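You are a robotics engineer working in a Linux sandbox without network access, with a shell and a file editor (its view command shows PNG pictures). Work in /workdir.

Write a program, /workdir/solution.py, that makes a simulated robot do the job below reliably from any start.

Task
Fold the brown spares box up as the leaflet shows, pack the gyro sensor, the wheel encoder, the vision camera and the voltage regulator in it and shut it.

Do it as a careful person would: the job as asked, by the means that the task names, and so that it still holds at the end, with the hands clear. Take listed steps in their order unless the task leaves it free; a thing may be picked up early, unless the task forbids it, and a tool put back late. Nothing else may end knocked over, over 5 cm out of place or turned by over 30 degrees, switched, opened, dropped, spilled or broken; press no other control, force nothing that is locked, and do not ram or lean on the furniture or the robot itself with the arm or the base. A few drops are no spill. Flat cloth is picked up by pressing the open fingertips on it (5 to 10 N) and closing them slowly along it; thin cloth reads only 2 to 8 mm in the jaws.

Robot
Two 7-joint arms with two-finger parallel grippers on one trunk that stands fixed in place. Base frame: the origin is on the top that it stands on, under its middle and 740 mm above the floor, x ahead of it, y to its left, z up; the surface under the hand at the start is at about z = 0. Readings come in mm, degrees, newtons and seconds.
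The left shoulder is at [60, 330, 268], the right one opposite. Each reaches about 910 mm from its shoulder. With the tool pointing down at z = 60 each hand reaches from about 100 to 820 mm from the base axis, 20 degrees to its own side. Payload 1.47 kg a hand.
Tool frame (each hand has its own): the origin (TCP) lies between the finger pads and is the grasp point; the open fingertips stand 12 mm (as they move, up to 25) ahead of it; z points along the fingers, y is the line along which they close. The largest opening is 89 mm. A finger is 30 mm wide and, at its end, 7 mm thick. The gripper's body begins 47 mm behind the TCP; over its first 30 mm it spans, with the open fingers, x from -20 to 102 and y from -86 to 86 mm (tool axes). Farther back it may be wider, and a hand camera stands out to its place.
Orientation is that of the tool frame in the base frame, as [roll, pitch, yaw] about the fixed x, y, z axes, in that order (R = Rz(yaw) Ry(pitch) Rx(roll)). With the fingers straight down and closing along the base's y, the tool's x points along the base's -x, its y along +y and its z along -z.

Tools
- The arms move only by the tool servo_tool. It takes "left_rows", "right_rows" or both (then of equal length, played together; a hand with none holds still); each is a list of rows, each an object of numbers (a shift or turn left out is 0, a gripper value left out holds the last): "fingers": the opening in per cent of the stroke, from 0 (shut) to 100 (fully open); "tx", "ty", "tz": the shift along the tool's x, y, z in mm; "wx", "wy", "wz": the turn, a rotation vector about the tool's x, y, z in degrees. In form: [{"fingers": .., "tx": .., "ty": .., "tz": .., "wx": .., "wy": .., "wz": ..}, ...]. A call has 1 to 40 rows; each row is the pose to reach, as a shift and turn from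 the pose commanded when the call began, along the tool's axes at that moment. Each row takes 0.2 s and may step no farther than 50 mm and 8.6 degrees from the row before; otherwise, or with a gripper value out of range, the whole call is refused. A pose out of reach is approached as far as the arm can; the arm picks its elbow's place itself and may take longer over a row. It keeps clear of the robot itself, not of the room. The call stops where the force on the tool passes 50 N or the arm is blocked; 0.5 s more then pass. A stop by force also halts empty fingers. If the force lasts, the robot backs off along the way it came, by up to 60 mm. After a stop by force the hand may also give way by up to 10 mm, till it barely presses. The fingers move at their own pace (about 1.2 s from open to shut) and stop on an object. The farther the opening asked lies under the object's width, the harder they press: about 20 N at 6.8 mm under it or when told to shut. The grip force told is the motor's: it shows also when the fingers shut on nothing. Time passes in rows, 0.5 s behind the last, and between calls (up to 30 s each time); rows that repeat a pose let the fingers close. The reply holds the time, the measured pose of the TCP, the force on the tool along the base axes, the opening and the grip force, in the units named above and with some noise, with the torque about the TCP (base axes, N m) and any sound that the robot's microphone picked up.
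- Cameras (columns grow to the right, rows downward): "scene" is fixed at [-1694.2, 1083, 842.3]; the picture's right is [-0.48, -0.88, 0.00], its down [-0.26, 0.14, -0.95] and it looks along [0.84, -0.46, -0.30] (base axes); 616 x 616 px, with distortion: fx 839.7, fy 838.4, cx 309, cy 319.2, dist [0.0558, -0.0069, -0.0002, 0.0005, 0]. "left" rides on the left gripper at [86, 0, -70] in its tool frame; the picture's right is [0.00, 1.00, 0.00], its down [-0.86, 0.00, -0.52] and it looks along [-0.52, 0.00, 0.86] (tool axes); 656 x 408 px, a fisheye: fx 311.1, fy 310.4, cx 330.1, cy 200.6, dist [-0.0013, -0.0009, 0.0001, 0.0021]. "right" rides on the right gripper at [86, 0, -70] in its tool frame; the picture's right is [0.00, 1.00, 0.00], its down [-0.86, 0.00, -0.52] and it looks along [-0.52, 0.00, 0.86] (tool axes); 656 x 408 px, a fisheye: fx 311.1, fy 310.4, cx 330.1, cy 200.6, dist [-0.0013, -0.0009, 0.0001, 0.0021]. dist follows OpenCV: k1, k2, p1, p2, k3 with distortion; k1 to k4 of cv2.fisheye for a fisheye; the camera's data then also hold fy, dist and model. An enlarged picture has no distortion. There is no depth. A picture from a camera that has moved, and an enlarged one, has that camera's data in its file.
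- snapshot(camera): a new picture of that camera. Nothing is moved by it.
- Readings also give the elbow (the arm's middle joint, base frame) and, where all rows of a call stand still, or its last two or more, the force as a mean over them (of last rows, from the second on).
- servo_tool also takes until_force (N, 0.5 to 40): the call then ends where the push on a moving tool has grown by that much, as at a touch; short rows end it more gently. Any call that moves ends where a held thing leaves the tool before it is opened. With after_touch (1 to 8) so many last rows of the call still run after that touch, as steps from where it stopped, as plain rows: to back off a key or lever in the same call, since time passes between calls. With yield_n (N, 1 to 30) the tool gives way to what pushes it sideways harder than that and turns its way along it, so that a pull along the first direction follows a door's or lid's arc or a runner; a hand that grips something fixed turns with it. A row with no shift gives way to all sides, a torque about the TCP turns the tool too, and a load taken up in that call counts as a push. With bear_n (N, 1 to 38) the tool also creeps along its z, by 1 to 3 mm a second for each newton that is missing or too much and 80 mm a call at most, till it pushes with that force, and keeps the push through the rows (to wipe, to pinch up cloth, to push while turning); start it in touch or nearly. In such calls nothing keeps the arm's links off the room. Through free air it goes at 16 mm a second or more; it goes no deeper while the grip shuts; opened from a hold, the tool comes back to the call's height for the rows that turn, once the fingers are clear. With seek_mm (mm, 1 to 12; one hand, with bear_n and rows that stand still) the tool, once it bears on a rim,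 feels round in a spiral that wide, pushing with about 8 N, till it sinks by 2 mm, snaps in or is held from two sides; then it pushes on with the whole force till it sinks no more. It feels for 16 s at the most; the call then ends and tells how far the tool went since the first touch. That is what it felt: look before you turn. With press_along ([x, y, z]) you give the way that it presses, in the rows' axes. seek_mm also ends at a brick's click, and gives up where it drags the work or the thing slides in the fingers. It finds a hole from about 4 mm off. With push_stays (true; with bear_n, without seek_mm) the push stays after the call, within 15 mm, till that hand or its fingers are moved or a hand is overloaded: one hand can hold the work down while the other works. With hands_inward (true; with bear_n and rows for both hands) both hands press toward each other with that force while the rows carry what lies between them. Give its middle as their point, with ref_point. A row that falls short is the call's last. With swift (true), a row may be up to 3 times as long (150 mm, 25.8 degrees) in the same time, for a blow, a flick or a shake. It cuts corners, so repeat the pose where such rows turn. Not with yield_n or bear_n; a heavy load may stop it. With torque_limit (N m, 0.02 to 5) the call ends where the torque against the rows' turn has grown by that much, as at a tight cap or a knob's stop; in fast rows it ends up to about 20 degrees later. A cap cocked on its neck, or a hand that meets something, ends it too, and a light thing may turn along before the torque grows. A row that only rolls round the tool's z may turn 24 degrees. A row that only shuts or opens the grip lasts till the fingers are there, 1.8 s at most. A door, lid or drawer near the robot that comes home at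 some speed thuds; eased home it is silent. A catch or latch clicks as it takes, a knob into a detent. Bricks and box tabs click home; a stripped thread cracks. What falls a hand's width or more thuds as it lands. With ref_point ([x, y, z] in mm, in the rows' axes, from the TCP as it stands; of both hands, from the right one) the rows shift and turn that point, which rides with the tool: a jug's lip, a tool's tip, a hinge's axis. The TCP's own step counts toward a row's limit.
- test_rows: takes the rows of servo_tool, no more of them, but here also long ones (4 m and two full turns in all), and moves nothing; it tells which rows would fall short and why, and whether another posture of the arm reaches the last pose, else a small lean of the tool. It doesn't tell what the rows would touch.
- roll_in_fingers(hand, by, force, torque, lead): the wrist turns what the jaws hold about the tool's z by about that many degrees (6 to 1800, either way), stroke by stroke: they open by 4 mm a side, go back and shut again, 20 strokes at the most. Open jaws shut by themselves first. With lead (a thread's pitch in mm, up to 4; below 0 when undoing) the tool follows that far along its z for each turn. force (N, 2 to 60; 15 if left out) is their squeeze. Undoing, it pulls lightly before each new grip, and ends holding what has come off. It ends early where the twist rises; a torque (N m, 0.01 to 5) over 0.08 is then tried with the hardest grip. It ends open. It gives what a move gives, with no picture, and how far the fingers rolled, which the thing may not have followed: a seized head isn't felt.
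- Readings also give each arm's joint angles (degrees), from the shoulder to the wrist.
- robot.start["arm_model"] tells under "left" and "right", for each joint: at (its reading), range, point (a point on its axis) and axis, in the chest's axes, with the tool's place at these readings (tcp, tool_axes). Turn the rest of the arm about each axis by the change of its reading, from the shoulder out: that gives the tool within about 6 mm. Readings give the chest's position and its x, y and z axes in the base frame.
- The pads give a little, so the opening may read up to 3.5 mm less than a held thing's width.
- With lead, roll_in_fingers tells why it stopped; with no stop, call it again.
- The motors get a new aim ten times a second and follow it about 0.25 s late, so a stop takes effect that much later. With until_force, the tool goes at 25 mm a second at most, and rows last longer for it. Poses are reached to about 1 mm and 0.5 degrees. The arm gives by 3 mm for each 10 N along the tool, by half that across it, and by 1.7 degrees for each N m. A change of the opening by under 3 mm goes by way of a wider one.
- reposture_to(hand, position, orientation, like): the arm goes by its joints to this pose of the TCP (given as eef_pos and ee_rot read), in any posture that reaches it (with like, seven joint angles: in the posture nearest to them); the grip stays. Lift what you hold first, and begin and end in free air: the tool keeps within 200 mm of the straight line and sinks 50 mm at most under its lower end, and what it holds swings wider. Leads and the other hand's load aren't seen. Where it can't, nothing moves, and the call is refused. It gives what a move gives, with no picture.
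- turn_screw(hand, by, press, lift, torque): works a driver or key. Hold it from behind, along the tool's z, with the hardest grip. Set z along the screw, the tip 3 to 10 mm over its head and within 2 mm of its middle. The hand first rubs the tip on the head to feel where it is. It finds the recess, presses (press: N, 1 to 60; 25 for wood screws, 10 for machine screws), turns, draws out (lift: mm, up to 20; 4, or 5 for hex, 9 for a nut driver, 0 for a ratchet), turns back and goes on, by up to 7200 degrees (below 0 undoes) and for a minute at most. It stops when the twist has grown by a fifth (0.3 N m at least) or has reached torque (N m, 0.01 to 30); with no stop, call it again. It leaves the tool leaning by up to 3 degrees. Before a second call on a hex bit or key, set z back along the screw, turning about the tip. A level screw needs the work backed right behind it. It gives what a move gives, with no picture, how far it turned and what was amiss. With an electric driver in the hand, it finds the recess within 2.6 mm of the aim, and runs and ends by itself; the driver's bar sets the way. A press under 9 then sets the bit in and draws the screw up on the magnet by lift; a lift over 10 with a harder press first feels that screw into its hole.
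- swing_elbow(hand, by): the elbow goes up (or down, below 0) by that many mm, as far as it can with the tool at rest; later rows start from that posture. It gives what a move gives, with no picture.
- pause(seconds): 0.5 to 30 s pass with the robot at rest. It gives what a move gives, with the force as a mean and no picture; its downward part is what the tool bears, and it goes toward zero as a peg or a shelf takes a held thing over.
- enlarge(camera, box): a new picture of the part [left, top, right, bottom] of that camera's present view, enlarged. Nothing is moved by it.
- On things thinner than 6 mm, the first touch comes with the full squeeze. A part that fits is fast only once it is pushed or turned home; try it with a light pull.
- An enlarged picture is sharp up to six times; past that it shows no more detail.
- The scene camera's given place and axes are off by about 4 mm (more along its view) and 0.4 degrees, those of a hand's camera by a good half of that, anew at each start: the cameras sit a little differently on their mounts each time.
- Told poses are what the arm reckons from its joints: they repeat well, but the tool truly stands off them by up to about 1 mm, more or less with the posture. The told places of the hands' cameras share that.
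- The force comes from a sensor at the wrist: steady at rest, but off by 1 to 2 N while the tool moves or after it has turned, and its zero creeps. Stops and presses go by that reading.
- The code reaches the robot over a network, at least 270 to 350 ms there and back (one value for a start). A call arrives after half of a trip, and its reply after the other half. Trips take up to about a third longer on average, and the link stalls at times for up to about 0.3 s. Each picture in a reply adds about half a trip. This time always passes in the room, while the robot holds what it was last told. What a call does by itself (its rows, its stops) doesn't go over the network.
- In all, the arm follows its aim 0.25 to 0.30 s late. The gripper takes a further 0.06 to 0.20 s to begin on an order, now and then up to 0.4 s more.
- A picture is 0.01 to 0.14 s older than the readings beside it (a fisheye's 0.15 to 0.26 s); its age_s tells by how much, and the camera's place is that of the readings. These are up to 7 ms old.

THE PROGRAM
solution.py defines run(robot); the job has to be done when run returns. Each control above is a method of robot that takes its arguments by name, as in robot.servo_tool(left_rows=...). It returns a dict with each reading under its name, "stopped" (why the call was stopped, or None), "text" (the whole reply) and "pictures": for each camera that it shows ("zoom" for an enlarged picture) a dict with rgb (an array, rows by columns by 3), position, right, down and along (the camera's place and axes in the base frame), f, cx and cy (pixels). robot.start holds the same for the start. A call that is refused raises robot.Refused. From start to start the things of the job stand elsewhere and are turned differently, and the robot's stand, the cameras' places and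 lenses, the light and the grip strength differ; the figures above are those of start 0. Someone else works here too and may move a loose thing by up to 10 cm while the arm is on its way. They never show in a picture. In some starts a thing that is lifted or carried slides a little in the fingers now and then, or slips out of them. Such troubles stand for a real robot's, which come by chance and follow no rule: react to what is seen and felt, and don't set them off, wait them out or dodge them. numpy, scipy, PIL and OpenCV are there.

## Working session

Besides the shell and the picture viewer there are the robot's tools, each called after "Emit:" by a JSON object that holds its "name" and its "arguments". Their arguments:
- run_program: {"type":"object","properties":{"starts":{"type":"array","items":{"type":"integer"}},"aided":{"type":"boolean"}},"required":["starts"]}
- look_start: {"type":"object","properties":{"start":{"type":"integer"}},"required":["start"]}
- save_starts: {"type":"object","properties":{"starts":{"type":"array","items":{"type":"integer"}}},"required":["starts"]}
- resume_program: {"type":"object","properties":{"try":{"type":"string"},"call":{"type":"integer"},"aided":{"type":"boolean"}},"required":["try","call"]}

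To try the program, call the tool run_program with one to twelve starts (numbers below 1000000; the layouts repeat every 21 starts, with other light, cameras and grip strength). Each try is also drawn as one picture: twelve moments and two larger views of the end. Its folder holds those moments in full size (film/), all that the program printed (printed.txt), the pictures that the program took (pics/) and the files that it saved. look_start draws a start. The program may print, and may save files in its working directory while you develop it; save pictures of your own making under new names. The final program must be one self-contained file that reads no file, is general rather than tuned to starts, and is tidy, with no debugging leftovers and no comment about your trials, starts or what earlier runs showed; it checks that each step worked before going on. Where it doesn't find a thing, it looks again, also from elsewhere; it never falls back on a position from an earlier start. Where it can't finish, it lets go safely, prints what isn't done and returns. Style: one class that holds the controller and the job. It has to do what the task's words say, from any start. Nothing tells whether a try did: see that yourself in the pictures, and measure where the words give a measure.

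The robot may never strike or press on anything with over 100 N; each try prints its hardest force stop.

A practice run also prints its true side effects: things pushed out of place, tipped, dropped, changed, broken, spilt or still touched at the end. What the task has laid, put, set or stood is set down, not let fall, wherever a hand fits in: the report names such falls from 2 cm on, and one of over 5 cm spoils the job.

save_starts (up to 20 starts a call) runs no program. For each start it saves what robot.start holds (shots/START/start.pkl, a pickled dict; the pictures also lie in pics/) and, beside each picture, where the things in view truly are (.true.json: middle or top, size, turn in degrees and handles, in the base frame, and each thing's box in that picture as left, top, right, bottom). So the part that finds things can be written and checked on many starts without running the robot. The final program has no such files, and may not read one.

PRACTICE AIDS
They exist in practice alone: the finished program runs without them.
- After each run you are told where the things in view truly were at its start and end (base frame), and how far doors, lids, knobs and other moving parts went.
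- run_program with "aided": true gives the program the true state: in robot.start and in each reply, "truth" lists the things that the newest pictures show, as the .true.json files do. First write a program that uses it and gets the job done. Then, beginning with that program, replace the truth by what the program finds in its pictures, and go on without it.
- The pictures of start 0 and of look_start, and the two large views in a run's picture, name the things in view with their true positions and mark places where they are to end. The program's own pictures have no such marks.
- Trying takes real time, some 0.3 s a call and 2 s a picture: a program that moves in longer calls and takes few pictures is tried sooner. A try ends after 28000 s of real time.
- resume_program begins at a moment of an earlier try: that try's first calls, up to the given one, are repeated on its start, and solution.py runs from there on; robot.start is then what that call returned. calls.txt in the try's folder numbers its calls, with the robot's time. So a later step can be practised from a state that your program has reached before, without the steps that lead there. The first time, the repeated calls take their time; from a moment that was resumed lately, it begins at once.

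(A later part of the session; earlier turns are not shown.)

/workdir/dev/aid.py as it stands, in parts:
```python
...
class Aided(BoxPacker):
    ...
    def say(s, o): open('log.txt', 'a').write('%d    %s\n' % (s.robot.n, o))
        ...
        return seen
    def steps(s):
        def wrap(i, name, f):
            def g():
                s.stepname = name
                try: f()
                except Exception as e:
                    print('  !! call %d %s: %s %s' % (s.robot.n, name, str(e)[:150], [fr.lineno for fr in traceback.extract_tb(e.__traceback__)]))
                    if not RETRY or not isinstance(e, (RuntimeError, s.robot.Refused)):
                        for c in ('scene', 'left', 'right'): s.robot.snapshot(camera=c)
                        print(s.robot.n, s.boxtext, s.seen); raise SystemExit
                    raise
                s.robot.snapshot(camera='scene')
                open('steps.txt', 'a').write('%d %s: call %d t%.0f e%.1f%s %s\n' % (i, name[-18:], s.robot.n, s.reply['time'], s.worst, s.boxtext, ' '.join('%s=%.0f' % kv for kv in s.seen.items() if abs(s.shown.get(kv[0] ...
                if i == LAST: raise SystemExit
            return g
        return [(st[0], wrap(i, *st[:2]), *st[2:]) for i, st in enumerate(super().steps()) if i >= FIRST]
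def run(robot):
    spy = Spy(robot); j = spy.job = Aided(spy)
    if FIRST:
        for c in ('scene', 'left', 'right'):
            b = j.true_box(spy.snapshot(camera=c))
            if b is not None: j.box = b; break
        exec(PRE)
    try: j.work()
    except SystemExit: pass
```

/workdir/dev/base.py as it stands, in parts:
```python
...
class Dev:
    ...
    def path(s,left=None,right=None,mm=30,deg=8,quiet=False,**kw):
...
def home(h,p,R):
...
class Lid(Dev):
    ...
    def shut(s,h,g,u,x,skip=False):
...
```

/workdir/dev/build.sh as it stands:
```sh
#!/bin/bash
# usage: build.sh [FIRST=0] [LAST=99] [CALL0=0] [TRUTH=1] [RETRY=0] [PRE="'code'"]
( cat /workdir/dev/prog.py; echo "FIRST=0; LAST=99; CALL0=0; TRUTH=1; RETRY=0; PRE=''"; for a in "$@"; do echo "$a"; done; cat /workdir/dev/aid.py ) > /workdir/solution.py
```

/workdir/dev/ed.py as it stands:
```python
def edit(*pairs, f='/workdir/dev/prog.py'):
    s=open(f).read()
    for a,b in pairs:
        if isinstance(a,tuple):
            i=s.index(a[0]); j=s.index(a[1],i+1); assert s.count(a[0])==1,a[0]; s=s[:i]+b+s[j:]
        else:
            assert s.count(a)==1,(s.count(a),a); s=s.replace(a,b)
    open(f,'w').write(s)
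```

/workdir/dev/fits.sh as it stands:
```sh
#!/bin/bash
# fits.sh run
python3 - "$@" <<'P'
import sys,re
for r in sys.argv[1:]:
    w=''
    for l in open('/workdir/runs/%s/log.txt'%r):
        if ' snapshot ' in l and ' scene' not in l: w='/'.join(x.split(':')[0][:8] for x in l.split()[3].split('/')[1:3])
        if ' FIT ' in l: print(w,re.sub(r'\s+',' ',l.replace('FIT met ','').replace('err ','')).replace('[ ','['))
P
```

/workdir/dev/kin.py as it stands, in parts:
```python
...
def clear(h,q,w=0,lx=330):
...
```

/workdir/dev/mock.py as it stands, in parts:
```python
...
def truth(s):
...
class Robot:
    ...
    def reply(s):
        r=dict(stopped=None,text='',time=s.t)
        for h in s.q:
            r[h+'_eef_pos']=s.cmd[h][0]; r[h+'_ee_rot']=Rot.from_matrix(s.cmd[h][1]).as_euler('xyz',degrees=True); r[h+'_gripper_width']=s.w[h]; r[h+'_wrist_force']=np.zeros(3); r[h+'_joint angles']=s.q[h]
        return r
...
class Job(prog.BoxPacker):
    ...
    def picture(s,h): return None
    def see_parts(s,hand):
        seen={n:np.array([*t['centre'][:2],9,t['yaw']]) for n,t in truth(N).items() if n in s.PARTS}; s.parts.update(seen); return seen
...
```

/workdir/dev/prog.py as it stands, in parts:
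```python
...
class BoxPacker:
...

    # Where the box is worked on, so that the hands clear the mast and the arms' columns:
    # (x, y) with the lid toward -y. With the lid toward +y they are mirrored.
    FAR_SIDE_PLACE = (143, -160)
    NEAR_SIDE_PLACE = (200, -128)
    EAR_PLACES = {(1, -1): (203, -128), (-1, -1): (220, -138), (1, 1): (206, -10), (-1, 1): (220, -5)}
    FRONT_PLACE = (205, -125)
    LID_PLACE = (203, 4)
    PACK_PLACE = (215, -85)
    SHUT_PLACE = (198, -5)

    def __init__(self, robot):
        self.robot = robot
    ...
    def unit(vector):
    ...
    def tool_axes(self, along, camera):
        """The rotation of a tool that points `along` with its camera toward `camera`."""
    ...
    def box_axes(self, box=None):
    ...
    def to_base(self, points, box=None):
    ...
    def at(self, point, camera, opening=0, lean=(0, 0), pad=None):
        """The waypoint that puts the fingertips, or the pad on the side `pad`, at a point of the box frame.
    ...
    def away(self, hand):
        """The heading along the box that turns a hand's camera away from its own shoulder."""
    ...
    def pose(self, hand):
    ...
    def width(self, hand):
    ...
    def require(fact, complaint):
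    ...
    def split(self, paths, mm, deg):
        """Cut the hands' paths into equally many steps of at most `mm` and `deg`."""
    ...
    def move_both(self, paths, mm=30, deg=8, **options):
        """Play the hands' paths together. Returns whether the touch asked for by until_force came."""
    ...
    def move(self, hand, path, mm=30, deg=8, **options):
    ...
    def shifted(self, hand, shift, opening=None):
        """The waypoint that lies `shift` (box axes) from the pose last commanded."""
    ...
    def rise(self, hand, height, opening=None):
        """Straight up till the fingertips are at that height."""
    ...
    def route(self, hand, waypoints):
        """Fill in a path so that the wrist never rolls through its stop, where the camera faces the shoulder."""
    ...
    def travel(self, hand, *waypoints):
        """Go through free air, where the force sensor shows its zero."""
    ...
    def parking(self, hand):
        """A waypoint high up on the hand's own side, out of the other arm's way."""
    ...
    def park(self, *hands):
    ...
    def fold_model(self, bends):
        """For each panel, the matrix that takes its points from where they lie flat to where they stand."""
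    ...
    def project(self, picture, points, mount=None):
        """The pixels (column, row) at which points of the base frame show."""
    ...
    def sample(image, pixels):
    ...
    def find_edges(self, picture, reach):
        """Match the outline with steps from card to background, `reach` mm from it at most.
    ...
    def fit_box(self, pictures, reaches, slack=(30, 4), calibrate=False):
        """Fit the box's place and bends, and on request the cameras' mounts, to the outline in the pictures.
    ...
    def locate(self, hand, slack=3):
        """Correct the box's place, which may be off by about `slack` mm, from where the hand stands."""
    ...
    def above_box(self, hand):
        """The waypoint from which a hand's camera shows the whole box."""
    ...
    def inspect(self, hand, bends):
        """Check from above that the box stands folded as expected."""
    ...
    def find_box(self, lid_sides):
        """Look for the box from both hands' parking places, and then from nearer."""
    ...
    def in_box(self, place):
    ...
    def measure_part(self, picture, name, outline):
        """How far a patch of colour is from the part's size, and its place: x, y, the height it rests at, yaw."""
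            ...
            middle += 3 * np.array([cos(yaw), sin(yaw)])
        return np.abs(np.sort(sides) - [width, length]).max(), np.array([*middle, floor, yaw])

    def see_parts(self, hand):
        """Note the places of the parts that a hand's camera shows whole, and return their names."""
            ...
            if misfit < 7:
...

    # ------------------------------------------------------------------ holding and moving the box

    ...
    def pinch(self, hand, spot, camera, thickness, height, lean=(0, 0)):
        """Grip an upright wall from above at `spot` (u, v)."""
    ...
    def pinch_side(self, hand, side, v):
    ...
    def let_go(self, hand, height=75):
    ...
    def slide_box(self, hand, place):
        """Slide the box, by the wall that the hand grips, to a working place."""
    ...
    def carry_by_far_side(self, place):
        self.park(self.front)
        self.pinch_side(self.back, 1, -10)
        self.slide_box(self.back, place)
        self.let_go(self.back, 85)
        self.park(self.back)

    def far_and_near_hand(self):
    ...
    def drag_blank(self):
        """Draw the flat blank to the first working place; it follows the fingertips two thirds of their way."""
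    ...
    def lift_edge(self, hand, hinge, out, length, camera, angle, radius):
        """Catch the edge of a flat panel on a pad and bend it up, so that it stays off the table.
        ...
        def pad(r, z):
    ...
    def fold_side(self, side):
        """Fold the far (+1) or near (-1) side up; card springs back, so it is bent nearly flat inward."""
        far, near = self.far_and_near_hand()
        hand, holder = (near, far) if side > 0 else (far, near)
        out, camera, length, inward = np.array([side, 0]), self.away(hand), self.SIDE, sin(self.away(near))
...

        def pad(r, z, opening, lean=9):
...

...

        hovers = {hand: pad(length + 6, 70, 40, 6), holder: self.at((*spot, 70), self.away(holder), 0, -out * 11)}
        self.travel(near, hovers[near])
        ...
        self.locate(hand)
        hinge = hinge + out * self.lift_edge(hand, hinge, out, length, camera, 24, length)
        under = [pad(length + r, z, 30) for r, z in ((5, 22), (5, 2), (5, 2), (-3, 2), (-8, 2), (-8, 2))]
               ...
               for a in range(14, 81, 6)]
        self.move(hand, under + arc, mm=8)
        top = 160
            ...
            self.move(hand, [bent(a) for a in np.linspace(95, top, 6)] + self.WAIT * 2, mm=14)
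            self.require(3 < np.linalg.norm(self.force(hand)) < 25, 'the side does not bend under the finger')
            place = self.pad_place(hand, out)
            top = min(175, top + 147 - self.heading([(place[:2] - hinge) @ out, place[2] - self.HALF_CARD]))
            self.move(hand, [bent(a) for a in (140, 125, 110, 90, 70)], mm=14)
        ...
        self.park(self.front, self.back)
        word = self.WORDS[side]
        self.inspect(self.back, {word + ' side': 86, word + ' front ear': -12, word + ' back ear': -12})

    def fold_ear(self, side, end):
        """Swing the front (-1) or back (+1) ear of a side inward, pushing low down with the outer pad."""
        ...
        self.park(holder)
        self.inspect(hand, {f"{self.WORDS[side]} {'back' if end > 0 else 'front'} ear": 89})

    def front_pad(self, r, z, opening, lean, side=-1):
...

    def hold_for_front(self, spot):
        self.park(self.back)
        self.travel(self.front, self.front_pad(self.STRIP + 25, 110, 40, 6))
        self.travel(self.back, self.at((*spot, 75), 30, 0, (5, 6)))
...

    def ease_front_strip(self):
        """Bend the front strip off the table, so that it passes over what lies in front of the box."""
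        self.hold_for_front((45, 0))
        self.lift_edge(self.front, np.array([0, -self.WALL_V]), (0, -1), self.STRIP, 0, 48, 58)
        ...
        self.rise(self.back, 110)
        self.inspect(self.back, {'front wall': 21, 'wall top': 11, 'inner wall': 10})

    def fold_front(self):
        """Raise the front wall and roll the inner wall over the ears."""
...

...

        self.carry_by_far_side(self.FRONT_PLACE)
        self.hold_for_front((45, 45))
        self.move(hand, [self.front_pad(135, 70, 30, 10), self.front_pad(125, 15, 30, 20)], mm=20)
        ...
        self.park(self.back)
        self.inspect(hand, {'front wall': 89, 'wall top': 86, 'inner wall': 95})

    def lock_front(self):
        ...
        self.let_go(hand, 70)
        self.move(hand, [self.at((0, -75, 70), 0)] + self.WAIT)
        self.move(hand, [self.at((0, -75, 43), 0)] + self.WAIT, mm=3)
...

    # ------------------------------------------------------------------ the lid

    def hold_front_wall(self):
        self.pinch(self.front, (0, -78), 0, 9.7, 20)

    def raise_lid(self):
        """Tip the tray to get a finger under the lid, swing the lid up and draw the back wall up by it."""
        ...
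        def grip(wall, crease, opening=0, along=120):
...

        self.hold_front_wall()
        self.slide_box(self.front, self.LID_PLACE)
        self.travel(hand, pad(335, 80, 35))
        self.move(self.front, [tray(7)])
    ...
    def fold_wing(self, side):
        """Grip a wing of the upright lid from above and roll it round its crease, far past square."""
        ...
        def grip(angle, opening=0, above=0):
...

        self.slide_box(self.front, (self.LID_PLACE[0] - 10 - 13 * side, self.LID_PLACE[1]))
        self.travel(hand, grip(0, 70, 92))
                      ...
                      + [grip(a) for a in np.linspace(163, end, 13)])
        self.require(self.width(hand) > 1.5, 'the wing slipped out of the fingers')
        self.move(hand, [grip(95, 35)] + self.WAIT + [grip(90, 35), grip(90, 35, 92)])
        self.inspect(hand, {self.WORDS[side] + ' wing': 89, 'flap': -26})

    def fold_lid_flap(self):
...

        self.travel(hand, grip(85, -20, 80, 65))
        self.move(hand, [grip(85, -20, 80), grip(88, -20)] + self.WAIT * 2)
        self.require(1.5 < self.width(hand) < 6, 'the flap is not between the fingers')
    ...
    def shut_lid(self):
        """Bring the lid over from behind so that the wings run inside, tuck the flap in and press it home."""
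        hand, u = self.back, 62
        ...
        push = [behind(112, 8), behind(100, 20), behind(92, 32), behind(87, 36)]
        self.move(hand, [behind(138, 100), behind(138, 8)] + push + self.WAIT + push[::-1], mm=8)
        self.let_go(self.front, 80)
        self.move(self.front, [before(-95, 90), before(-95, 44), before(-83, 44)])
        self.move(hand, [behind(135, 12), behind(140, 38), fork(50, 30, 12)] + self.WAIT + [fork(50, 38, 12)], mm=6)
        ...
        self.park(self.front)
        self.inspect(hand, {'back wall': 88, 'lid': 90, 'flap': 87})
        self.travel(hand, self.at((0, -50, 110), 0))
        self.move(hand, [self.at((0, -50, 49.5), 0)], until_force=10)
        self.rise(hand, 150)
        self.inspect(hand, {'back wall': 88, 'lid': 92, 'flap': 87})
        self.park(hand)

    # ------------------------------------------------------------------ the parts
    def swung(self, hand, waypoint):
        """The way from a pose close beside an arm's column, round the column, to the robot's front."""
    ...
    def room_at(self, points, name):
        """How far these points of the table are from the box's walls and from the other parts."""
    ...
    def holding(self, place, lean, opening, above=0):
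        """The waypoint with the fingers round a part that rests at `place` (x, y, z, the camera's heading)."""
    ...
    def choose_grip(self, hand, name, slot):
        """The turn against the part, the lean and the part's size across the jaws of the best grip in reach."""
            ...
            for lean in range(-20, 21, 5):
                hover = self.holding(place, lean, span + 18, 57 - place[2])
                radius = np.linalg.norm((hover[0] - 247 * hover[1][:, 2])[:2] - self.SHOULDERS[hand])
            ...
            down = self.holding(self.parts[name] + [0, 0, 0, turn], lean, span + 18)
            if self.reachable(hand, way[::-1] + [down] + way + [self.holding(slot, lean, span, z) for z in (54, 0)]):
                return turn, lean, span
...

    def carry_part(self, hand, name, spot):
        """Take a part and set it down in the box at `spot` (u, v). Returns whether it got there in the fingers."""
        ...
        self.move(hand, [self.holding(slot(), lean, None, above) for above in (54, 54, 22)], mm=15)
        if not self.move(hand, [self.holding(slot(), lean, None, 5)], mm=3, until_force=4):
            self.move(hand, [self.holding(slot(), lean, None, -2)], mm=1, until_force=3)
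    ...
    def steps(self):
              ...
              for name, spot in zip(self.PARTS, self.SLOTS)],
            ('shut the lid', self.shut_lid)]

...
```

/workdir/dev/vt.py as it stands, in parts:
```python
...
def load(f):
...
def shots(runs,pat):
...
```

View /tmp/a.png

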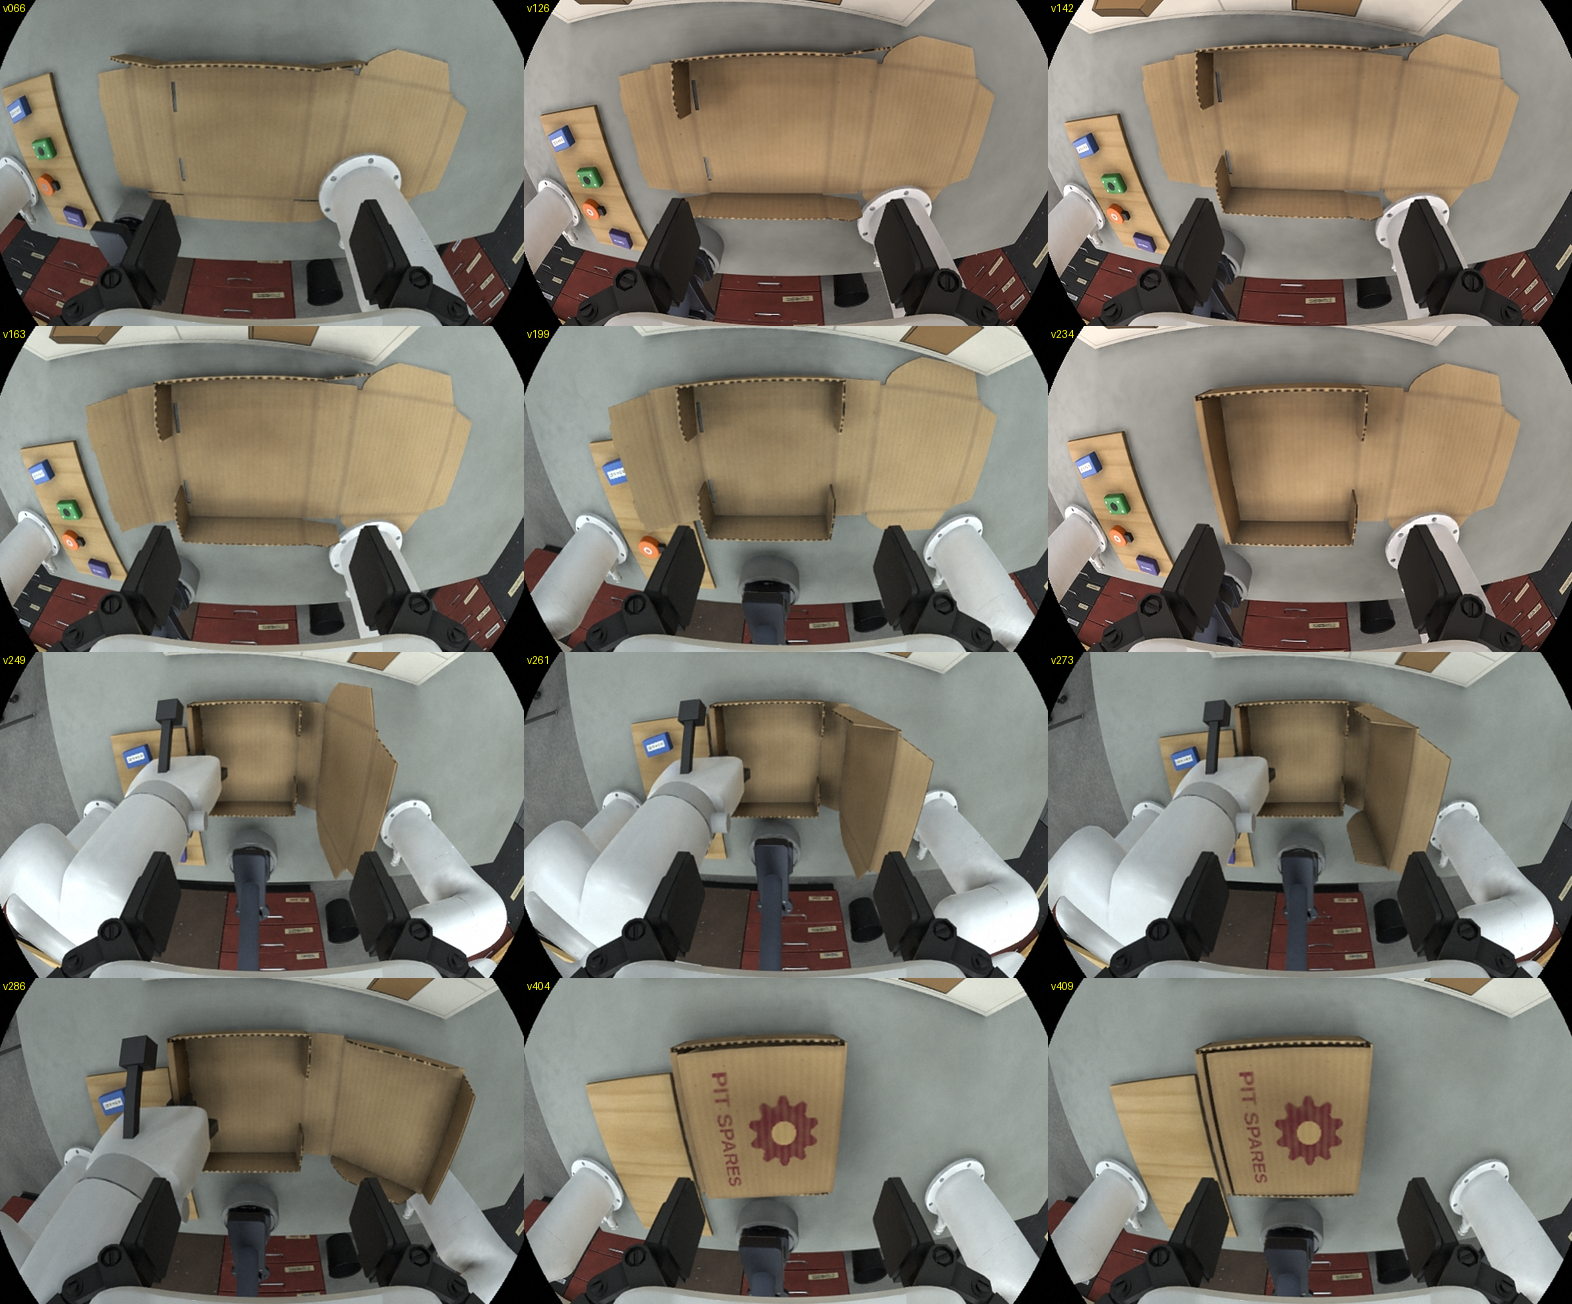

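```bash
cd /workdir/dev && grep -h -o "heard[^']*" ../runs/07[012]*/log.txt | sort | uniq -c; python3 - <<'E'
from ed import edit
edit(
("from scipy.ndimage import gaussian_filter1d, map_coordinates","from scipy.ndimage import gaussian_filter1d, gaussian_gradient_magnitude, map_coordinates"),
("        self.box = np.zeros(3)\n","        self.loose = set()\n        self.box = np.zeros(3)\n        self.clicks = 0\n        self.carrier = None\n"),
("""            stop = self.reply['stopped'] or ''
""","""            self.clicks += self.reply['text'].count('click')
            stop = self.reply['stopped'] or ''
"""),
("""        Returns the matched points (panels, flat places, pixels, mm outward per pixel) and how many were in plain view.""",
 """        Returns the matched points (panels, flat places, pixels, mm outward per pixel) and the panels of all points
        in plain view."""),
("(plain | good).sum()","panel[plain | good]"),
("sum(plain for _, plain in edges)","sum(len(shown) for _, shown in edges)"),
("np.where(prior[3:count], slack[1], 0),","[slack[1] * (name in self.loose) for name in self.bends],"),
(("    def inspect(self, hand, bends):","    def find_box("),'''    def inspect(self, hand, bends):
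        """Check from above that the box's outline shows these panels so bent, and return the picture."""
        self.bends.update(bends)
        self.loose.update(bends)
        self.travel(hand, self.above_box(hand))
        picture = self.picture(hand)
        self.require(self.fit_box([picture], (12, 6, 3, 2), (8, 8)) > 0.4, 'the box does not look as it should')
        (met, *_), shown = self.find_edges(picture, 3)
        bent = np.array([name in bends for name in self.panels])
        self.require(bent[met].sum() > bent[shown].sum() / 3 - 4, 'the fold does not look as it should')
        return picture

    def gauge(self, picture, name):
        """The bend at which a panel's free edges lie best on edges in the picture, also before other card."""
        _, crease, outline = self.panels[name]
        rim = np.vstack([np.linspace(start, end, int(np.linalg.norm(end - start)))
                         for start, end in zip(np.array(outline), np.roll(outline, 1, axis=0))])
        rim = [(*point, self.HALF_CARD, 1) for point in rim if (point - crease) @ self.unit(crease) > 12]
        contrast, index = gaussian_gradient_magnitude(np.log(picture['light']), 1), list(self.panels).index(name)

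        def match(angle):
            points = rim @ self.fold_model({**self.bends, name: angle}.values())[index].T
            return np.log(np.nan_to_num(self.sample(contrast, self.project(picture, self.to_base(points)))) + 0.01).sum()

        return max(range(-30, 120), key=match)

'''))
E
cat > /tmp/t.py <<'E'
from vt import *
B=[{'far side':86,'far front ear':-12,'far back ear':-12},{'near side':86,'near front ear':-12,'near back ear':-12},{'far front ear':89},{'near front ear':89},{'front wall': 21, 'wall top': 11, 'inner wall': 10},{'far back ear':89},{'near back ear':89},{'front wall': 89, 'wall top': 86, 'inner wall': 95},{'back wall': 40, 'lid': 47},{'far wing':89,'flap':-26},{'near wing':89,'flap':-26},{'flap': 68,'back wall': 13, 'lid': 31},{},{'lid': 90,'back wall': 88,  'flap': 87},{'lid': 92,'back wall': 88,  'flap': 87}]
O={}
for run in ['072_start101','072_start107','072_start110','072_start113']:
  F=[f for r,n,f in shots([run],'inspect')]
  for k in range(len(F)):
    if not B[k]: continue
    o=''
    for f in (F[k],F[k-1])[:1+(k>0)]:
        j,p=load(f); j.bends.update(B[k]); j.loose={n for n in j.bends if j.bends[n]}
        m=j.fit_box([p],(12,6,3,2),(8,8)); (met,*_),shown=j.find_edges(p,3); bent=np.array([n in B[k] for n in j.panels])
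        o+=' %.2f %3d/%3d g%3d'%(m,bent[met].sum(),bent[shown].sum(),j.gauge(p,list(B[k])[0]))
    O.setdefault((k,list(B[k])[0]),[]).append(o+' |')
for k in O: print('%-22s'%str(k),*O[k])
E
time python3 - < /tmp/t.py
```

```text
      8 heard: click, click
(0, 'far side')         0.90  90/ 90 g 87 |  0.89  91/ 91 g 87 |  0.86  91/ 92 g 86 |  0.84  88/ 88 g 86 |
(1, 'near side')        0.93  71/ 76 g  4 0.86  51/ 76 g  2 |  0.91  71/ 84 g  4 0.85  49/ 76 g  1 |  0.93  81/ 81 g  6 0.84  49/ 74 g  2 |  0.92  77/ 83 g  5 0.81  49/ 80 g  0 |
(2, 'far front ear')    0.93   0/  0 g 90 0.90   0/  0 g-15 |  0.93   0/  0 g 90 0.88   0/  0 g-18 |  0.90   0/  0 g 90 0.91   0/  0 g-16 |  0.91   0/  0 g 90 0.89   0/  0 g-14 |
(3, 'near front ear')   0.95  11/ 11 g 91 0.91   0/ 10 g -3 |  0.94  11/ 11 g 91 0.92   0/ 10 g -7 |  0.95  11/ 11 g 91 0.91   0/ 10 g-11 |  0.94  11/ 11 g 93 0.90   0/ 10 g -9 |
(4, 'front wall')       0.94  62/ 63 g 94 0.94  61/ 62 g116 |  0.95  63/ 63 g 94 0.93  60/ 61 g 93 |  0.93  62/ 64 g 95 0.96  61/ 62 g 94 |  0.94  62/ 63 g114 0.94  61/ 62 g115 |
(5, 'far back ear')     0.86   0/  0 g 92 0.95   0/  0 g-13 |  0.85   0/  0 g 91 0.95   0/  0 g-15 |  0.87   0/  0 g 90 0.94   0/  0 g-13 |  0.99   0/  0 g 93 0.95   0/  0 g-12 |
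(6, 'near back ear')    0.82   8/  8 g 88 0.83   0/ 11 g-10 |  0.85   8/  8 g 92 0.85   0/ 10 g-13 |  0.85   8/  8 g 88 0.84   0/ 11 g-11 |  1.00   8/  8 g 90 0.96   0/ 11 g-12 |
(7, 'front wall')       0.94  54/ 54 g 98 0.87   4/ 25 g 95 |  0.93  56/ 56 g 97 0.88   3/ 25 g 96 |  0.94  56/ 56 g 99 0.88   2/ 24 g 97 |  0.93  56/ 56 g 97 0.89   3/ 25 g 95 |
(8, 'back wall')        0.88  23/ 23 g 95 0.64  14/ 25 g 99 |  0.86  23/ 23 g 94 0.56  13/ 24 g 95 |  0.83  22/ 22 g 97 0.62  13/ 24 g 93 |  0.87  23/ 23 g 96 0.55  13/ 25 g 97 |
(9, 'far wing')         0.86  41/ 43 g 88 0.74  40/ 41 g  1 |  0.83  43/ 43 g 85 0.73  53/ 54 g 62 |  0.83  42/ 44 g 79 0.70  53/ 53 g -1 |  0.89  44/ 47 g 88 0.73  44/ 51 g -2 |
(10, 'near wing')       0.89  81/ 83 g 88 0.72  43/ 83 g  1 |  0.85  82/ 84 g 86 0.70  45/ 82 g  2 |  0.88  84/ 84 g 85 0.70  41/ 82 g  5 |  0.88  84/ 89 g 88 0.76  46/ 87 g -1 |
(11, 'flap')            0.85 116/116 g 70 0.58  63/100 g 50 |  0.85 117/117 g 64 0.56  62/100 g 53 |  0.85 115/115 g 72 0.60  72/103 g 50 |  0.89 116/116 g 73 0.46  22/112 g119 |
(13, 'lid')             0.97  84/ 84 g 88 0.79  14/ 51 g 86 |  1.00  90/ 90 g 88 0.71  18/ 64 g 84 |  1.00  58/ 58 g 90 0.74  13/ 61 g 99 |
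(14, 'lid')             0.97  57/ 57 g 92 0.86  56/ 56 g 88 |  1.00  52/ 52 g 91 0.91  53/ 53 g 88 |  1.00  57/ 57 g 92 1.00  53/ 53 g 90 |
real	1m35.036s
user	1m34.320s
sys	0m0.704s
```

```bash
cd /workdir/dev && python3 - <<'E'
from ed import edit
edit(
("""        self.require(bent[met].sum() > bent[shown].sum() / 3 - 4, 'the fold does not look as it should')
""","""        self.require(bent[met].sum() > 0.6 * bent[shown].sum() - 6, 'the fold does not look as it should')
"""),
(("    def see_parts(self, hand):","    # ------------------------------------------------------------------ holding and moving"),'''    def spot_part(self, picture, name):
        """The misfit and the place of the patch in a picture that is most like this part."""
        smooth = cv2.GaussianBlur(np.float32(picture['rgb']), (3, 3), 0)
        hue, saturation, value = cv2.split(cv2.cvtColor(smooth, cv2.COLOR_RGB2HSV))
        low, high, least = self.COLOURS[name]
        mask = np.uint8((low < hue) & (hue < high) & (saturation > least) & (value > 25))
        mask = cv2.morphologyEx(mask, cv2.MORPH_OPEN, np.ones((3, 3), np.uint8))
        fits = [self.measure_part(picture, name, cv2.convexHull(outline)[:, 0])
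                for outline in cv2.findContours(mask, cv2.RETR_EXTERNAL, cv2.CHAIN_APPROX_SIMPLE)[0]
                if cv2.contourArea(outline) > 200]
        return min(fits, key=lambda fit: fit[0], default=(np.inf, None))

    def see_parts(self, hand):
        """Note the places of the parts that a hand's camera shows whole and lying flat; return the picture."""
        picture = self.picture(hand)
        for name in self.PARTS:
            misfit, place = self.spot_part(picture, name)
            if misfit < 6:
                self.parts[name] = place
        return picture

    def make_out(self, pictures, name):
        """Note a part's place even if it has tumbled or is half hidden. Returns whether it shows at all."""
        misfit, place = min((self.spot_part(picture, name) for picture in pictures), key=lambda fit: fit[0])
        if misfit < 22:
            self.parts[name] = place
        return misfit < 22

'''),
("""        return np.abs(np.sort(sides) - [width, length]).max(), np.array([*middle, floor, yaw])
""","""        misfit = np.abs(np.sort(sides) - [width, length]).max()
        return misfit if self.unit(sight)[2] < -cos(55) else np.inf, np.array([*middle, floor, yaw])
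"""),
(("    def carry_part(self, hand, name, spot):","def run(robot):"),'''    def free_slot(self, name):
        """The first place (u, v) in the box where the other parts leave room for this one."""
        footprint = np.mgrid[-20:21:10, -24:25:12, 0:1].reshape(3, -1).T
        return max(self.SLOTS, key=lambda spot: min(2, self.room_at(self.to_base(footprint + [*spot, 0]), name)))

    def carry_part(self, hand, name):
        """Take a part and set it down in the box. Returns whether it got there in the fingers."""

        def slot():
            camera = self.box_axes() @ [0, sin(self.away(hand)), 0]
            return np.array([*self.to_base([*self.free_slot(name), 3]), self.heading(camera)])

        def round_part(above, opening):
            return self.holding(self.parts[name] + [0, 0, 0, turn], lean, opening, above)

        turn, lean, span = self.choose_grip(hand, name, slot())
        expected = self.parts[name]
        way = self.swung(hand, round_part(self.CARRY - expected[2], None))
        self.move(hand, [(None, None, 89)])
        self.travel(hand, *way[::-1])
        if self.make_out([self.picture(hand)], name):
            change = self.parts[name] - expected
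            turn -= 180 * round(change[3] / 180)
            if np.linalg.norm(change[:2]) < 12 and abs(sin(change[3])) < 0.5:
                self.grip_part(hand, round_part, span)
        self.move(hand, self.route(hand, way), mm=25)
        if self.carrying():
            self.move(hand, self.route(hand, [self.holding(slot(), lean, None, self.CARRY - 3)]), mm=25)
        if self.carrying():
            self.locate(hand)
            self.move(hand, [self.holding(slot(), lean, None, above) for above in (self.CARRY - 3,) * 2 + (22,)], mm=15)
        return self.carrying() and self.set_down(hand)

    def grip_part(self, hand, round_part, span):
        """Lower the fingers round a part and close them, unless they land on something on the way."""
        self.move(hand, [(None, None, span + 18)] + [round_part(above, span + 18) for above in (42, 42, 36)], mm=15)
        if self.move(hand, [round_part(0, span + 18)], mm=4, until_force=6):
            if self.aim[hand][0][2] > round_part(10, None)[0][2]:
                return
            self.move(hand, [self.shifted(hand, [0, 0, 3])])
        self.move(hand, [(None, None, span - 9)] + self.WAIT)
        if self.reply[hand + '_grip_force'] < 8:
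            self.move(hand, [(None, None, 0)] + self.WAIT)
        self.carrier = hand

    def carrying(self):
        if self.carrier and (self.width(self.carrier) < 10 or self.reply[self.carrier + '_grip_force'] < 5):
            self.carrier = None
        return bool(self.carrier)

    def set_down(self, hand):
        """Lower the part till it stands and let go. Returns whether it was still in the fingers."""
        position, rotation = self.aim[hand]
        drop = position[2] + 24.5 * rotation[2, 2] - 15 * abs(rotation[2, 0])
        if not self.move(hand, [self.shifted(hand, [0, 0, 10 - drop])], mm=3, until_force=4):
            self.move(hand, [self.shifted(hand, [0, 0, -9])], mm=1, until_force=3)
        held, self.carrier = self.carrying(), None
        self.move(hand, [(None, None, self.width(hand) + 10)] + self.WAIT)
        return held

    def pack(self, name):
        """Bring a part into the box; one that has slipped into it is taken up again and set down in its place."""
        for attempt in range(7):
            if name not in self.parts:
                self.search_part(name)
            outside = not self.in_box(self.parts[name])
            hand = self.back if outside and self.parts[name][1] * self.lid_side > 110 else self.front
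            self.park(*set(self.SHOULDERS) - {hand})
            in_place = self.carry_part(hand, name)
            del self.parts[name]
            self.rise(hand, 110)
            self.park(self.back)
            self.search_part(name)
            if self.in_box(self.parts[name]) and (in_place or attempt > 2):
                return
        raise RuntimeError(f'the {name} did not get into the box')

    def search_part(self, name):
        """Look into the box, then round the arms' columns, till the part shows."""
        self.travel(self.front, self.above_box(self.front))
        pictures = [self.see_parts(self.front)]
        for hand in (self.front, self.back):
            for heading in np.array([-60, 0, 60]) * np.sign(self.SHOULDERS[hand][1]):
                if name in self.parts:
                    return
                outward = np.array([cos(heading), sin(heading), 0])
                view = ([*self.SHOULDERS[hand], 270] + 250 * outward, self.tool_axes([0, 0, -1], outward), 89)
                way = self.swung(hand, view)
                self.travel(hand, *way[::-1])
                pictures.append(self.see_parts(hand))
                self.travel(hand, *way)
            self.park(hand)
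        self.require(self.make_out(pictures, name), f'the {name} is nowhere to be seen')

    def make_room_to_pack(self):
        self.hold_front_wall(self.PACK_PLACE)
        self.let_go(self.front, 110)
        self.inspect(self.front, {})

    # ------------------------------------------------------------------ the job

    def steps(self):
        return [
            ('find the blank', self.survey),
            ('fold the far side up', lambda: self.fold_side(1)),
            ('fold the near side up', lambda: self.fold_side(-1)),
            ('fold the far front ear in', lambda: self.fold_ear(1, -1)),
            ('fold the near front ear in', lambda: self.fold_ear(-1, -1)),
            ('ease the front strip off the table', self.ease_front_strip),
            ('fold the far back ear in', lambda: self.fold_ear(1, 1)),
            ('fold the near back ear in', lambda: self.fold_ear(-1, 1)),
            ('fold and lock the front wall', self.fold_front),
            ('raise the back wall', self.raise_lid),
            ('fold the far wing', lambda: self.fold_wing(1)),
            ('fold the near wing', lambda: self.fold_wing(-1)),
            ('fold the flap', self.fold_lid_flap),
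            ('make room to pack', self.make_room_to_pack),
            *[(f'pack the {name}', lambda part=name: self.pack(part)) for name in self.PARTS],
            ('shut the lid', self.shut_lid)]

    def attempt(self, action, *arguments):
        """Do something and return what went wrong, if anything."""
        try:
            action(*arguments)
        except (RuntimeError, self.robot.Refused) as trouble:
            return trouble
        return None

    def withdraw(self):
        """Set down or let go what the hands hold, and draw them back along their fingers."""
        if self.carrying():
            self.attempt(self.set_down, self.carrier)
        paths = {}
        for hand, (position, rotation) in self.aim.items():
            opening = self.width(hand) + 14 if self.width(hand) > 1.5 else None
            paths[hand] = [(None, None, opening)] + self.WAIT + [(position - 55 * rotation[:, 2], None, None)]
        self.move_both(paths, mm=10)

    def stand_clear(self):
        self.attempt(self.withdraw)
        height = self.above_box(self.front)[0][2] - 50
        self.attempt(self.move_both, {hand: [self.shifted(hand, [0, 0, max(0, height - position[2])])]
                                      for hand, (position, _) in self.aim.items()})
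        for hand in (self.back, self.front, self.back):
            if self.attempt(self.park, hand):
                self.attempt(self.rise, hand, height + 80)
                self.attempt(self.reposture, hand, self.parking(hand))

    def find_again(self):
        self.find_box([self.lid_side])
        self.inspect(self.front, {})
        self.park(self.front)

    def work(self):
        """Take the steps in turn; after a mishap, stand clear, look for the box anew and repeat the step."""
        steps = self.steps()
        for index, (name, step) in enumerate(steps):
            for repeat in range(4):
                trouble = (index and repeat and self.attempt(self.find_again)) or self.attempt(step)
                if not trouble:
                    break
                print(f'Could not {name}: {trouble}.')
                self.stand_clear()
            else:
                print('Not done: ' + '; '.join(name for name, _ in steps[index:]) + '.')
                return
        print('The box is folded, packed and shut.')


'''),
("    WORDS =","    CARRY = 57\n    WORDS ="),
("self.holding(place, lean, span + 18, 57 - place[2])","self.holding(place, lean, span + 18, self.CARRY - place[2])"),
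("for z in (54, 0)]","for z in (self.CARRY - 3, 0)]"),
(("    def hold_front_wall(self):","    def raise_lid"),'''    def hold_front_wall(self, place):
        """Grip the front wall, unless it is held already, and slide the box by it to a working place."""
        if self.pose(self.front)[0][2] > 70:
            self.pinch(self.front, (0, -78), 0, 9.7, 20)
        self.slide_box(self.front, place)

'''),
("""        self.hold_front_wall()
        self.slide_box(self.front, self.LID_PLACE)
""","        self.hold_front_wall(self.LID_PLACE)\n"),
("""        self.hold_front_wall()
        self.slide_box(self.front, self.SHUT_PLACE)
""","        self.hold_front_wall(self.SHUT_PLACE)\n"),
(("        self.slide_box(self.front, (self.LID_PLACE[0] - 10","        self.require(self.width(hand) > 1.5, 'the wing slipped"),'''        name = self.WORDS[side] + ' wing'
        rest = self.bends[name]
        self.hold_front_wall(self.WING_PLACES[side])
        self.travel(hand, grip(rest, 70, 92))
        self.locate(hand)
        self.move(hand, [grip(rest, 70, 90), grip(rest, 70, 5), grip(rest, 14, 5)] + self.WAIT
                  + [grip(rest, 14), grip(rest)] + self.WAIT)
        self.require(1.5 < self.width(hand) < 6, 'the wing is not between the fingers')
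        for start, end in ((rest, 70), (70, 70), (70, 70), (70, 95)):
            self.move(hand, [grip(a) for a in np.arange(163, start, -7.9)[::-1]] + self.WAIT * 2
                      + [grip(a) for a in np.linspace(163, end, 13)])
            self.bends[name] = 80
'''),
("{self.WORDS[side] + ' wing': 89,","{name: 89,"),
("    PACK_PLACE =","    WING_PLACES = {1: (180, 4), -1: (206, 4)}\n    PACK_PLACE ="),
("""        self.travel(hand, grip(85, -20, 80, 65))
""","""        self.hold_front_wall(self.WING_PLACES[-1])
        self.travel(hand, grip(85, -20, 80, 65))
"""),
("""        self.inspect(hand, {'front wall': 89, 'wall top': 86, 'inner wall': 95})
""","""        self.bends.update(dict.fromkeys(self.loose, 89.3))
        self.inspect(hand, self.LOCKED)
        self.bends.update(dict.fromkeys(self.loose, 89.3) | self.LOCKED)
        self.loose.clear()
"""),
("    CARRY = 57\n","    LOCKED = {'front wall': 89.3, 'wall top': 84, 'inner wall': 96}\n    CARRY = 57\n"),
(("        self.move(hand, [self.at((0, -75, 70), 0)] + self.WAIT)","    # ------------------------------------------------------------------ the lid"),'''        for u in (0, 45, -35):
            self.move(hand, [self.at((u, -75, 70), 0)] + self.WAIT)
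            self.move(hand, [self.at((u, -75, 43), 0)] + self.WAIT, mm=3)
            self.rise(hand, 70)
            if self.clicks > 1:
                return
        raise RuntimeError('the tabs did not click home')

'''),
("""        self.inspect(hand, {f"{self.WORDS[side]} {'back' if end > 0 else 'front'} ear": 89})
""","""        name = self.WORDS[side] + (' back ear' if end > 0 else ' front ear')
        self.bends[name] = self.gauge(self.inspect(hand, {name: 89}), name)
        self.loose.remove(name)
        self.require(self.bends[name] > 75, 'the ear has sprung back')
"""),
("""        self.inspect(hand, {'back wall': 88, 'lid': 90, 'flap': 87})
        self.travel(hand, self.at((0, -50, 110), 0))
        self.move(hand, [self.at((0, -50, 49.5), 0)], until_force=10)
        self.rise(hand, 150)
        self.inspect(hand, {'back wall': 88, 'lid': 92, 'flap': 87})
        self.park(hand)
""","""        self.inspect(hand, self.SHUT)

    def press_lid(self):
        self.travel(self.back, self.at((0, -50, 110), 0))
        self.move(self.back, [self.at((0, -50, 49.5), 0)], until_force=10)
        self.rise(self.back, 150)
        self.require(self.gauge(self.inspect(self.back, self.SHUT), 'lid') > 87, 'the lid does not stay down')
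        self.park(self.back)
"""),
("    CARRY = 57\n","    SHUT = {'back wall': 87.5, 'lid': 91, 'flap': 87}\n    CARRY = 57\n"),
("            ('shut the lid', self.shut_lid)]","            ('shut the lid', self.shut_lid),\n            ('press the lid home', self.press_lid)]"),
("run inside, tuck the flap in and press it home.","run inside, and tuck the flap in."),
("""push + self.WAIT + push[::-1], mm=8)
""","""push + self.WAIT + push[::-1], mm=8)
        self.bends.update({'back wall': 45, 'lid': 42})
"""),
("""        far, near = self.far_and_near_hand()
        hand, holder =""","""        if side > 0:
            self.drag_blank()
        else:
            self.carry_by_far_side(self.NEAR_SIDE_PLACE)
        word, (far, near) = self.WORDS[side], self.far_and_near_hand()
        hand, holder ="""),
(("        hinge = hinge + out * self.lift_edge(","        self.move(hand, under + arc, mm=8)"),'''        opening = 60 if self.bends[word + ' side'] else 30
        if not self.bends[word + ' side']:
            hinge = hinge + out * self.lift_edge(hand, hinge, out, length, camera, 24, length)
        under = [pad(length + r, z, opening) for r, z in ((5, 22), (5, 2), (5, 2), (-3, 2), (-8, 2), (-8, 2))]
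        arc = [pad(length * cos(a) - 8 + a / 20, length * sin(a) - 4 - a / 16, opening if a < 60 else 16)
               for a in range(14, 81, 6)]
'''),
("""'the side does not bend under the finger')
""","""'the side does not bend under the finger')
            self.bends[word + ' side'] = 80
"""),
("""        word = self.WORDS[side]
        self.inspect(self.back, {word""","""        self.inspect(self.back, {word"""),
("hovers = {hand: pad(length + 6, 70, 40, 6),","opening = 60 if self.bends[word + ' side'] else 30\n        hovers = {hand: pad(length + 6, 70, opening + 10, 6),"),
("""        opening = 60 if self.bends[word + ' side'] else 30
        if not self""","        if not self"),
("""        self.park(self.front)
        self.pinch_side(self.back, 1, -10)
        self.slide_box(self.back, place)
        self.let_go(self.back, 85)
        self.park(self.back)
""","""        if (np.abs(self.box - [place[0], -self.lid_side * place[1], 0]) > [6, 10, 3]).any():
            self.park(self.front)
            self.pinch_side(self.back, 1, -10)
            self.slide_box(self.back, place)
            self.let_go(self.back, 85)
        self.park(self.back)
"""),
("""    def hold_for_front(self, spot):
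        self.park(self.back)
""","""    def hold_for_front(self, place, spot):
        self.carry_by_far_side(place)
"""),
("self.hold_for_front((45, 0))","self.hold_for_front(self.EAR_PLACES[-1, -1], (45, 0))"),
("""        self.carry_by_far_side(self.FRONT_PLACE)
        self.hold_for_front((45, 45))""","        self.hold_for_front(self.FRONT_PLACE, (45, 45))"),
("""'wall top': 11, 'inner wall': 10})
""","""'wall top': 11, 'inner wall': 10})
        self.require(self.bends['front wall'] > 10, 'the front strip has sprung back')
"""),
)
s=open('aid.py').read()
i=s.index("    def see_parts(s"); k=s.index("    def steps(s):")
s=s[:i]+'''    def spot_part(s, p, n):
        m, pl = super().spot_part(p, n)
        T = {t['name']: np.array([*t['centre'][:2], t['foot_top_z'][0], t['yaw']]) for t in s.last.get('truth') or [] if t['name'] in s.PARTS}
        if m < 22: s.say('PART %s m%.1f %s' % (n[:4], m, pl - T.get(n, 0)))
        return m, pl
    def gauge(s, p, n):
        a = super().gauge(p, n); s.say('GAUGE %s %d' % (n, a)); return a
    def attempt(s, *a):
        t = super().attempt(*a)
        if t: s.say('TROUBLE %s' % t)
        return t
'''+s[k:]
open('aid.py','w').write(s)
s=open('mock.py').read()
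i=s.index("    def see_parts"); k=s.index("    def find_box")
s=s[:i]+'''    packed=()
    def spot_part(s,p,n):
        t=truth(N)[n]; return 0,(np.array([*s.to_base([*s.SLOTS[list(s.PARTS).index(n)],3]),90]) if n in s.packed else np.array([*t['centre'][:2],9,t['yaw']]))
    def carry_part(s,h,n): super().carry_part(h,n); s.packed+=(n,); return True
    def find_edges(s,*a): return ([0],),[0]
    def gauge(s,*a): return 89
    def lock_front(s): s.clicks=2; super().lock_front()
'''+s[k:]
s=s.replace("r[h+'_wrist_force']=np.zeros(3);","r[h+'_wrist_force']=np.zeros(3); r[h+'_grip_force']=20;")
open('mock.py','w').write(s)
E
M=-3 python3 mock.py 1 2>&1 | tail -20; M=-3 python3 mock.py 8 2>&1 | tail; cat > /tmp/t.py <<'E'
from vt import *
for run in ['072_start101','072_start107','072_start113']:
  F=[f for r,n,f in shots([run],'inspect')]
  for f in (F[4],F[3]):
        j,p=load(f); j.bends.update({'front wall': 21, 'wall top': 11, 'inner wall': 10}); j.loose={n for n in j.bends if j.bends[n]}
        m=j.fit_box([p],(12,6,3,2),(8,8)); print(np.array(list(j.bends.values()))[1:4])
E
python3 - </tmp/t.py
```

```text
1 ear front ear in: mast -12 l@[146, -22, 10] L735
1 near back ear in: mast -7 r@[128, -50, 27] L735
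1 fold the flap: arms -11 r@[246, -26, 224] L217/266/909 WH
1  the gyro sensor: mast -7 l@[-3, 162, 13] L1056/1040/1084
1 he wheel encoder: axis -21 l@[147, 227, 64] L1041/1084
1 oltage regulator: own -3 l@[213, 198, 12] L1056/1040/1084
1 oltage regulator: q4 -5 l@[213, 198, 12] L1056/1040/1084
8 ear front ear in: mast -12 r@[146, 22, 10] L735
8 near back ear in: mast -7 l@[128, 50, 27] L735
8 fold the flap: arms -11 l@[246, 26, 224] L217/266/909 HW
8  the gyro sensor: q4 -3 r@[203, -462, 13] L1052/1040/1084
8 he wheel encoder: own -3 r@[131, -492, 13] L1052/1040/1084
8 he wheel encoder: q4 -5 r@[131, -492, 13] L1052/1040/1084
8 he vision camera: axis -25 r@[73, -459, 64] L1035/1084
[22.  10.1  6.7]
[-0.7  0.5 -0.2]
[20.6  9.9  8.4]
[-0.3  0.4  1.2]
[22.7  9.9  6.2]
[ 0.4  0.4 -0.3]
```

```bash
cd /workdir && python3 - <<'E'
import sys; sys.path.insert(0,'dev')
from ed import edit
edit((("    def press_lid(self):","    # ------------------------------------------------------------------ the parts"),'''    def press_lid(self):
        """Press the lid level with the walls, and no farther than needed: it has no stop."""
        for height in (49.5, 46, 42):
            self.travel(self.back, self.at((0, -50, 110), 0))
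            self.move(self.back, [self.at((0, -50, height), 0)], until_force=10)
            self.rise(self.back, 150)
            if self.gauge(self.inspect(self.back, self.SHUT), 'lid') > 89:
                return self.park(self.back)
        raise RuntimeError('the lid does not stay down')

'''))
E
cp dev/prog.py dev/prog_073.py; dev/build.sh TRUTH=0 RETRY=1
```

```text
(no output)
```

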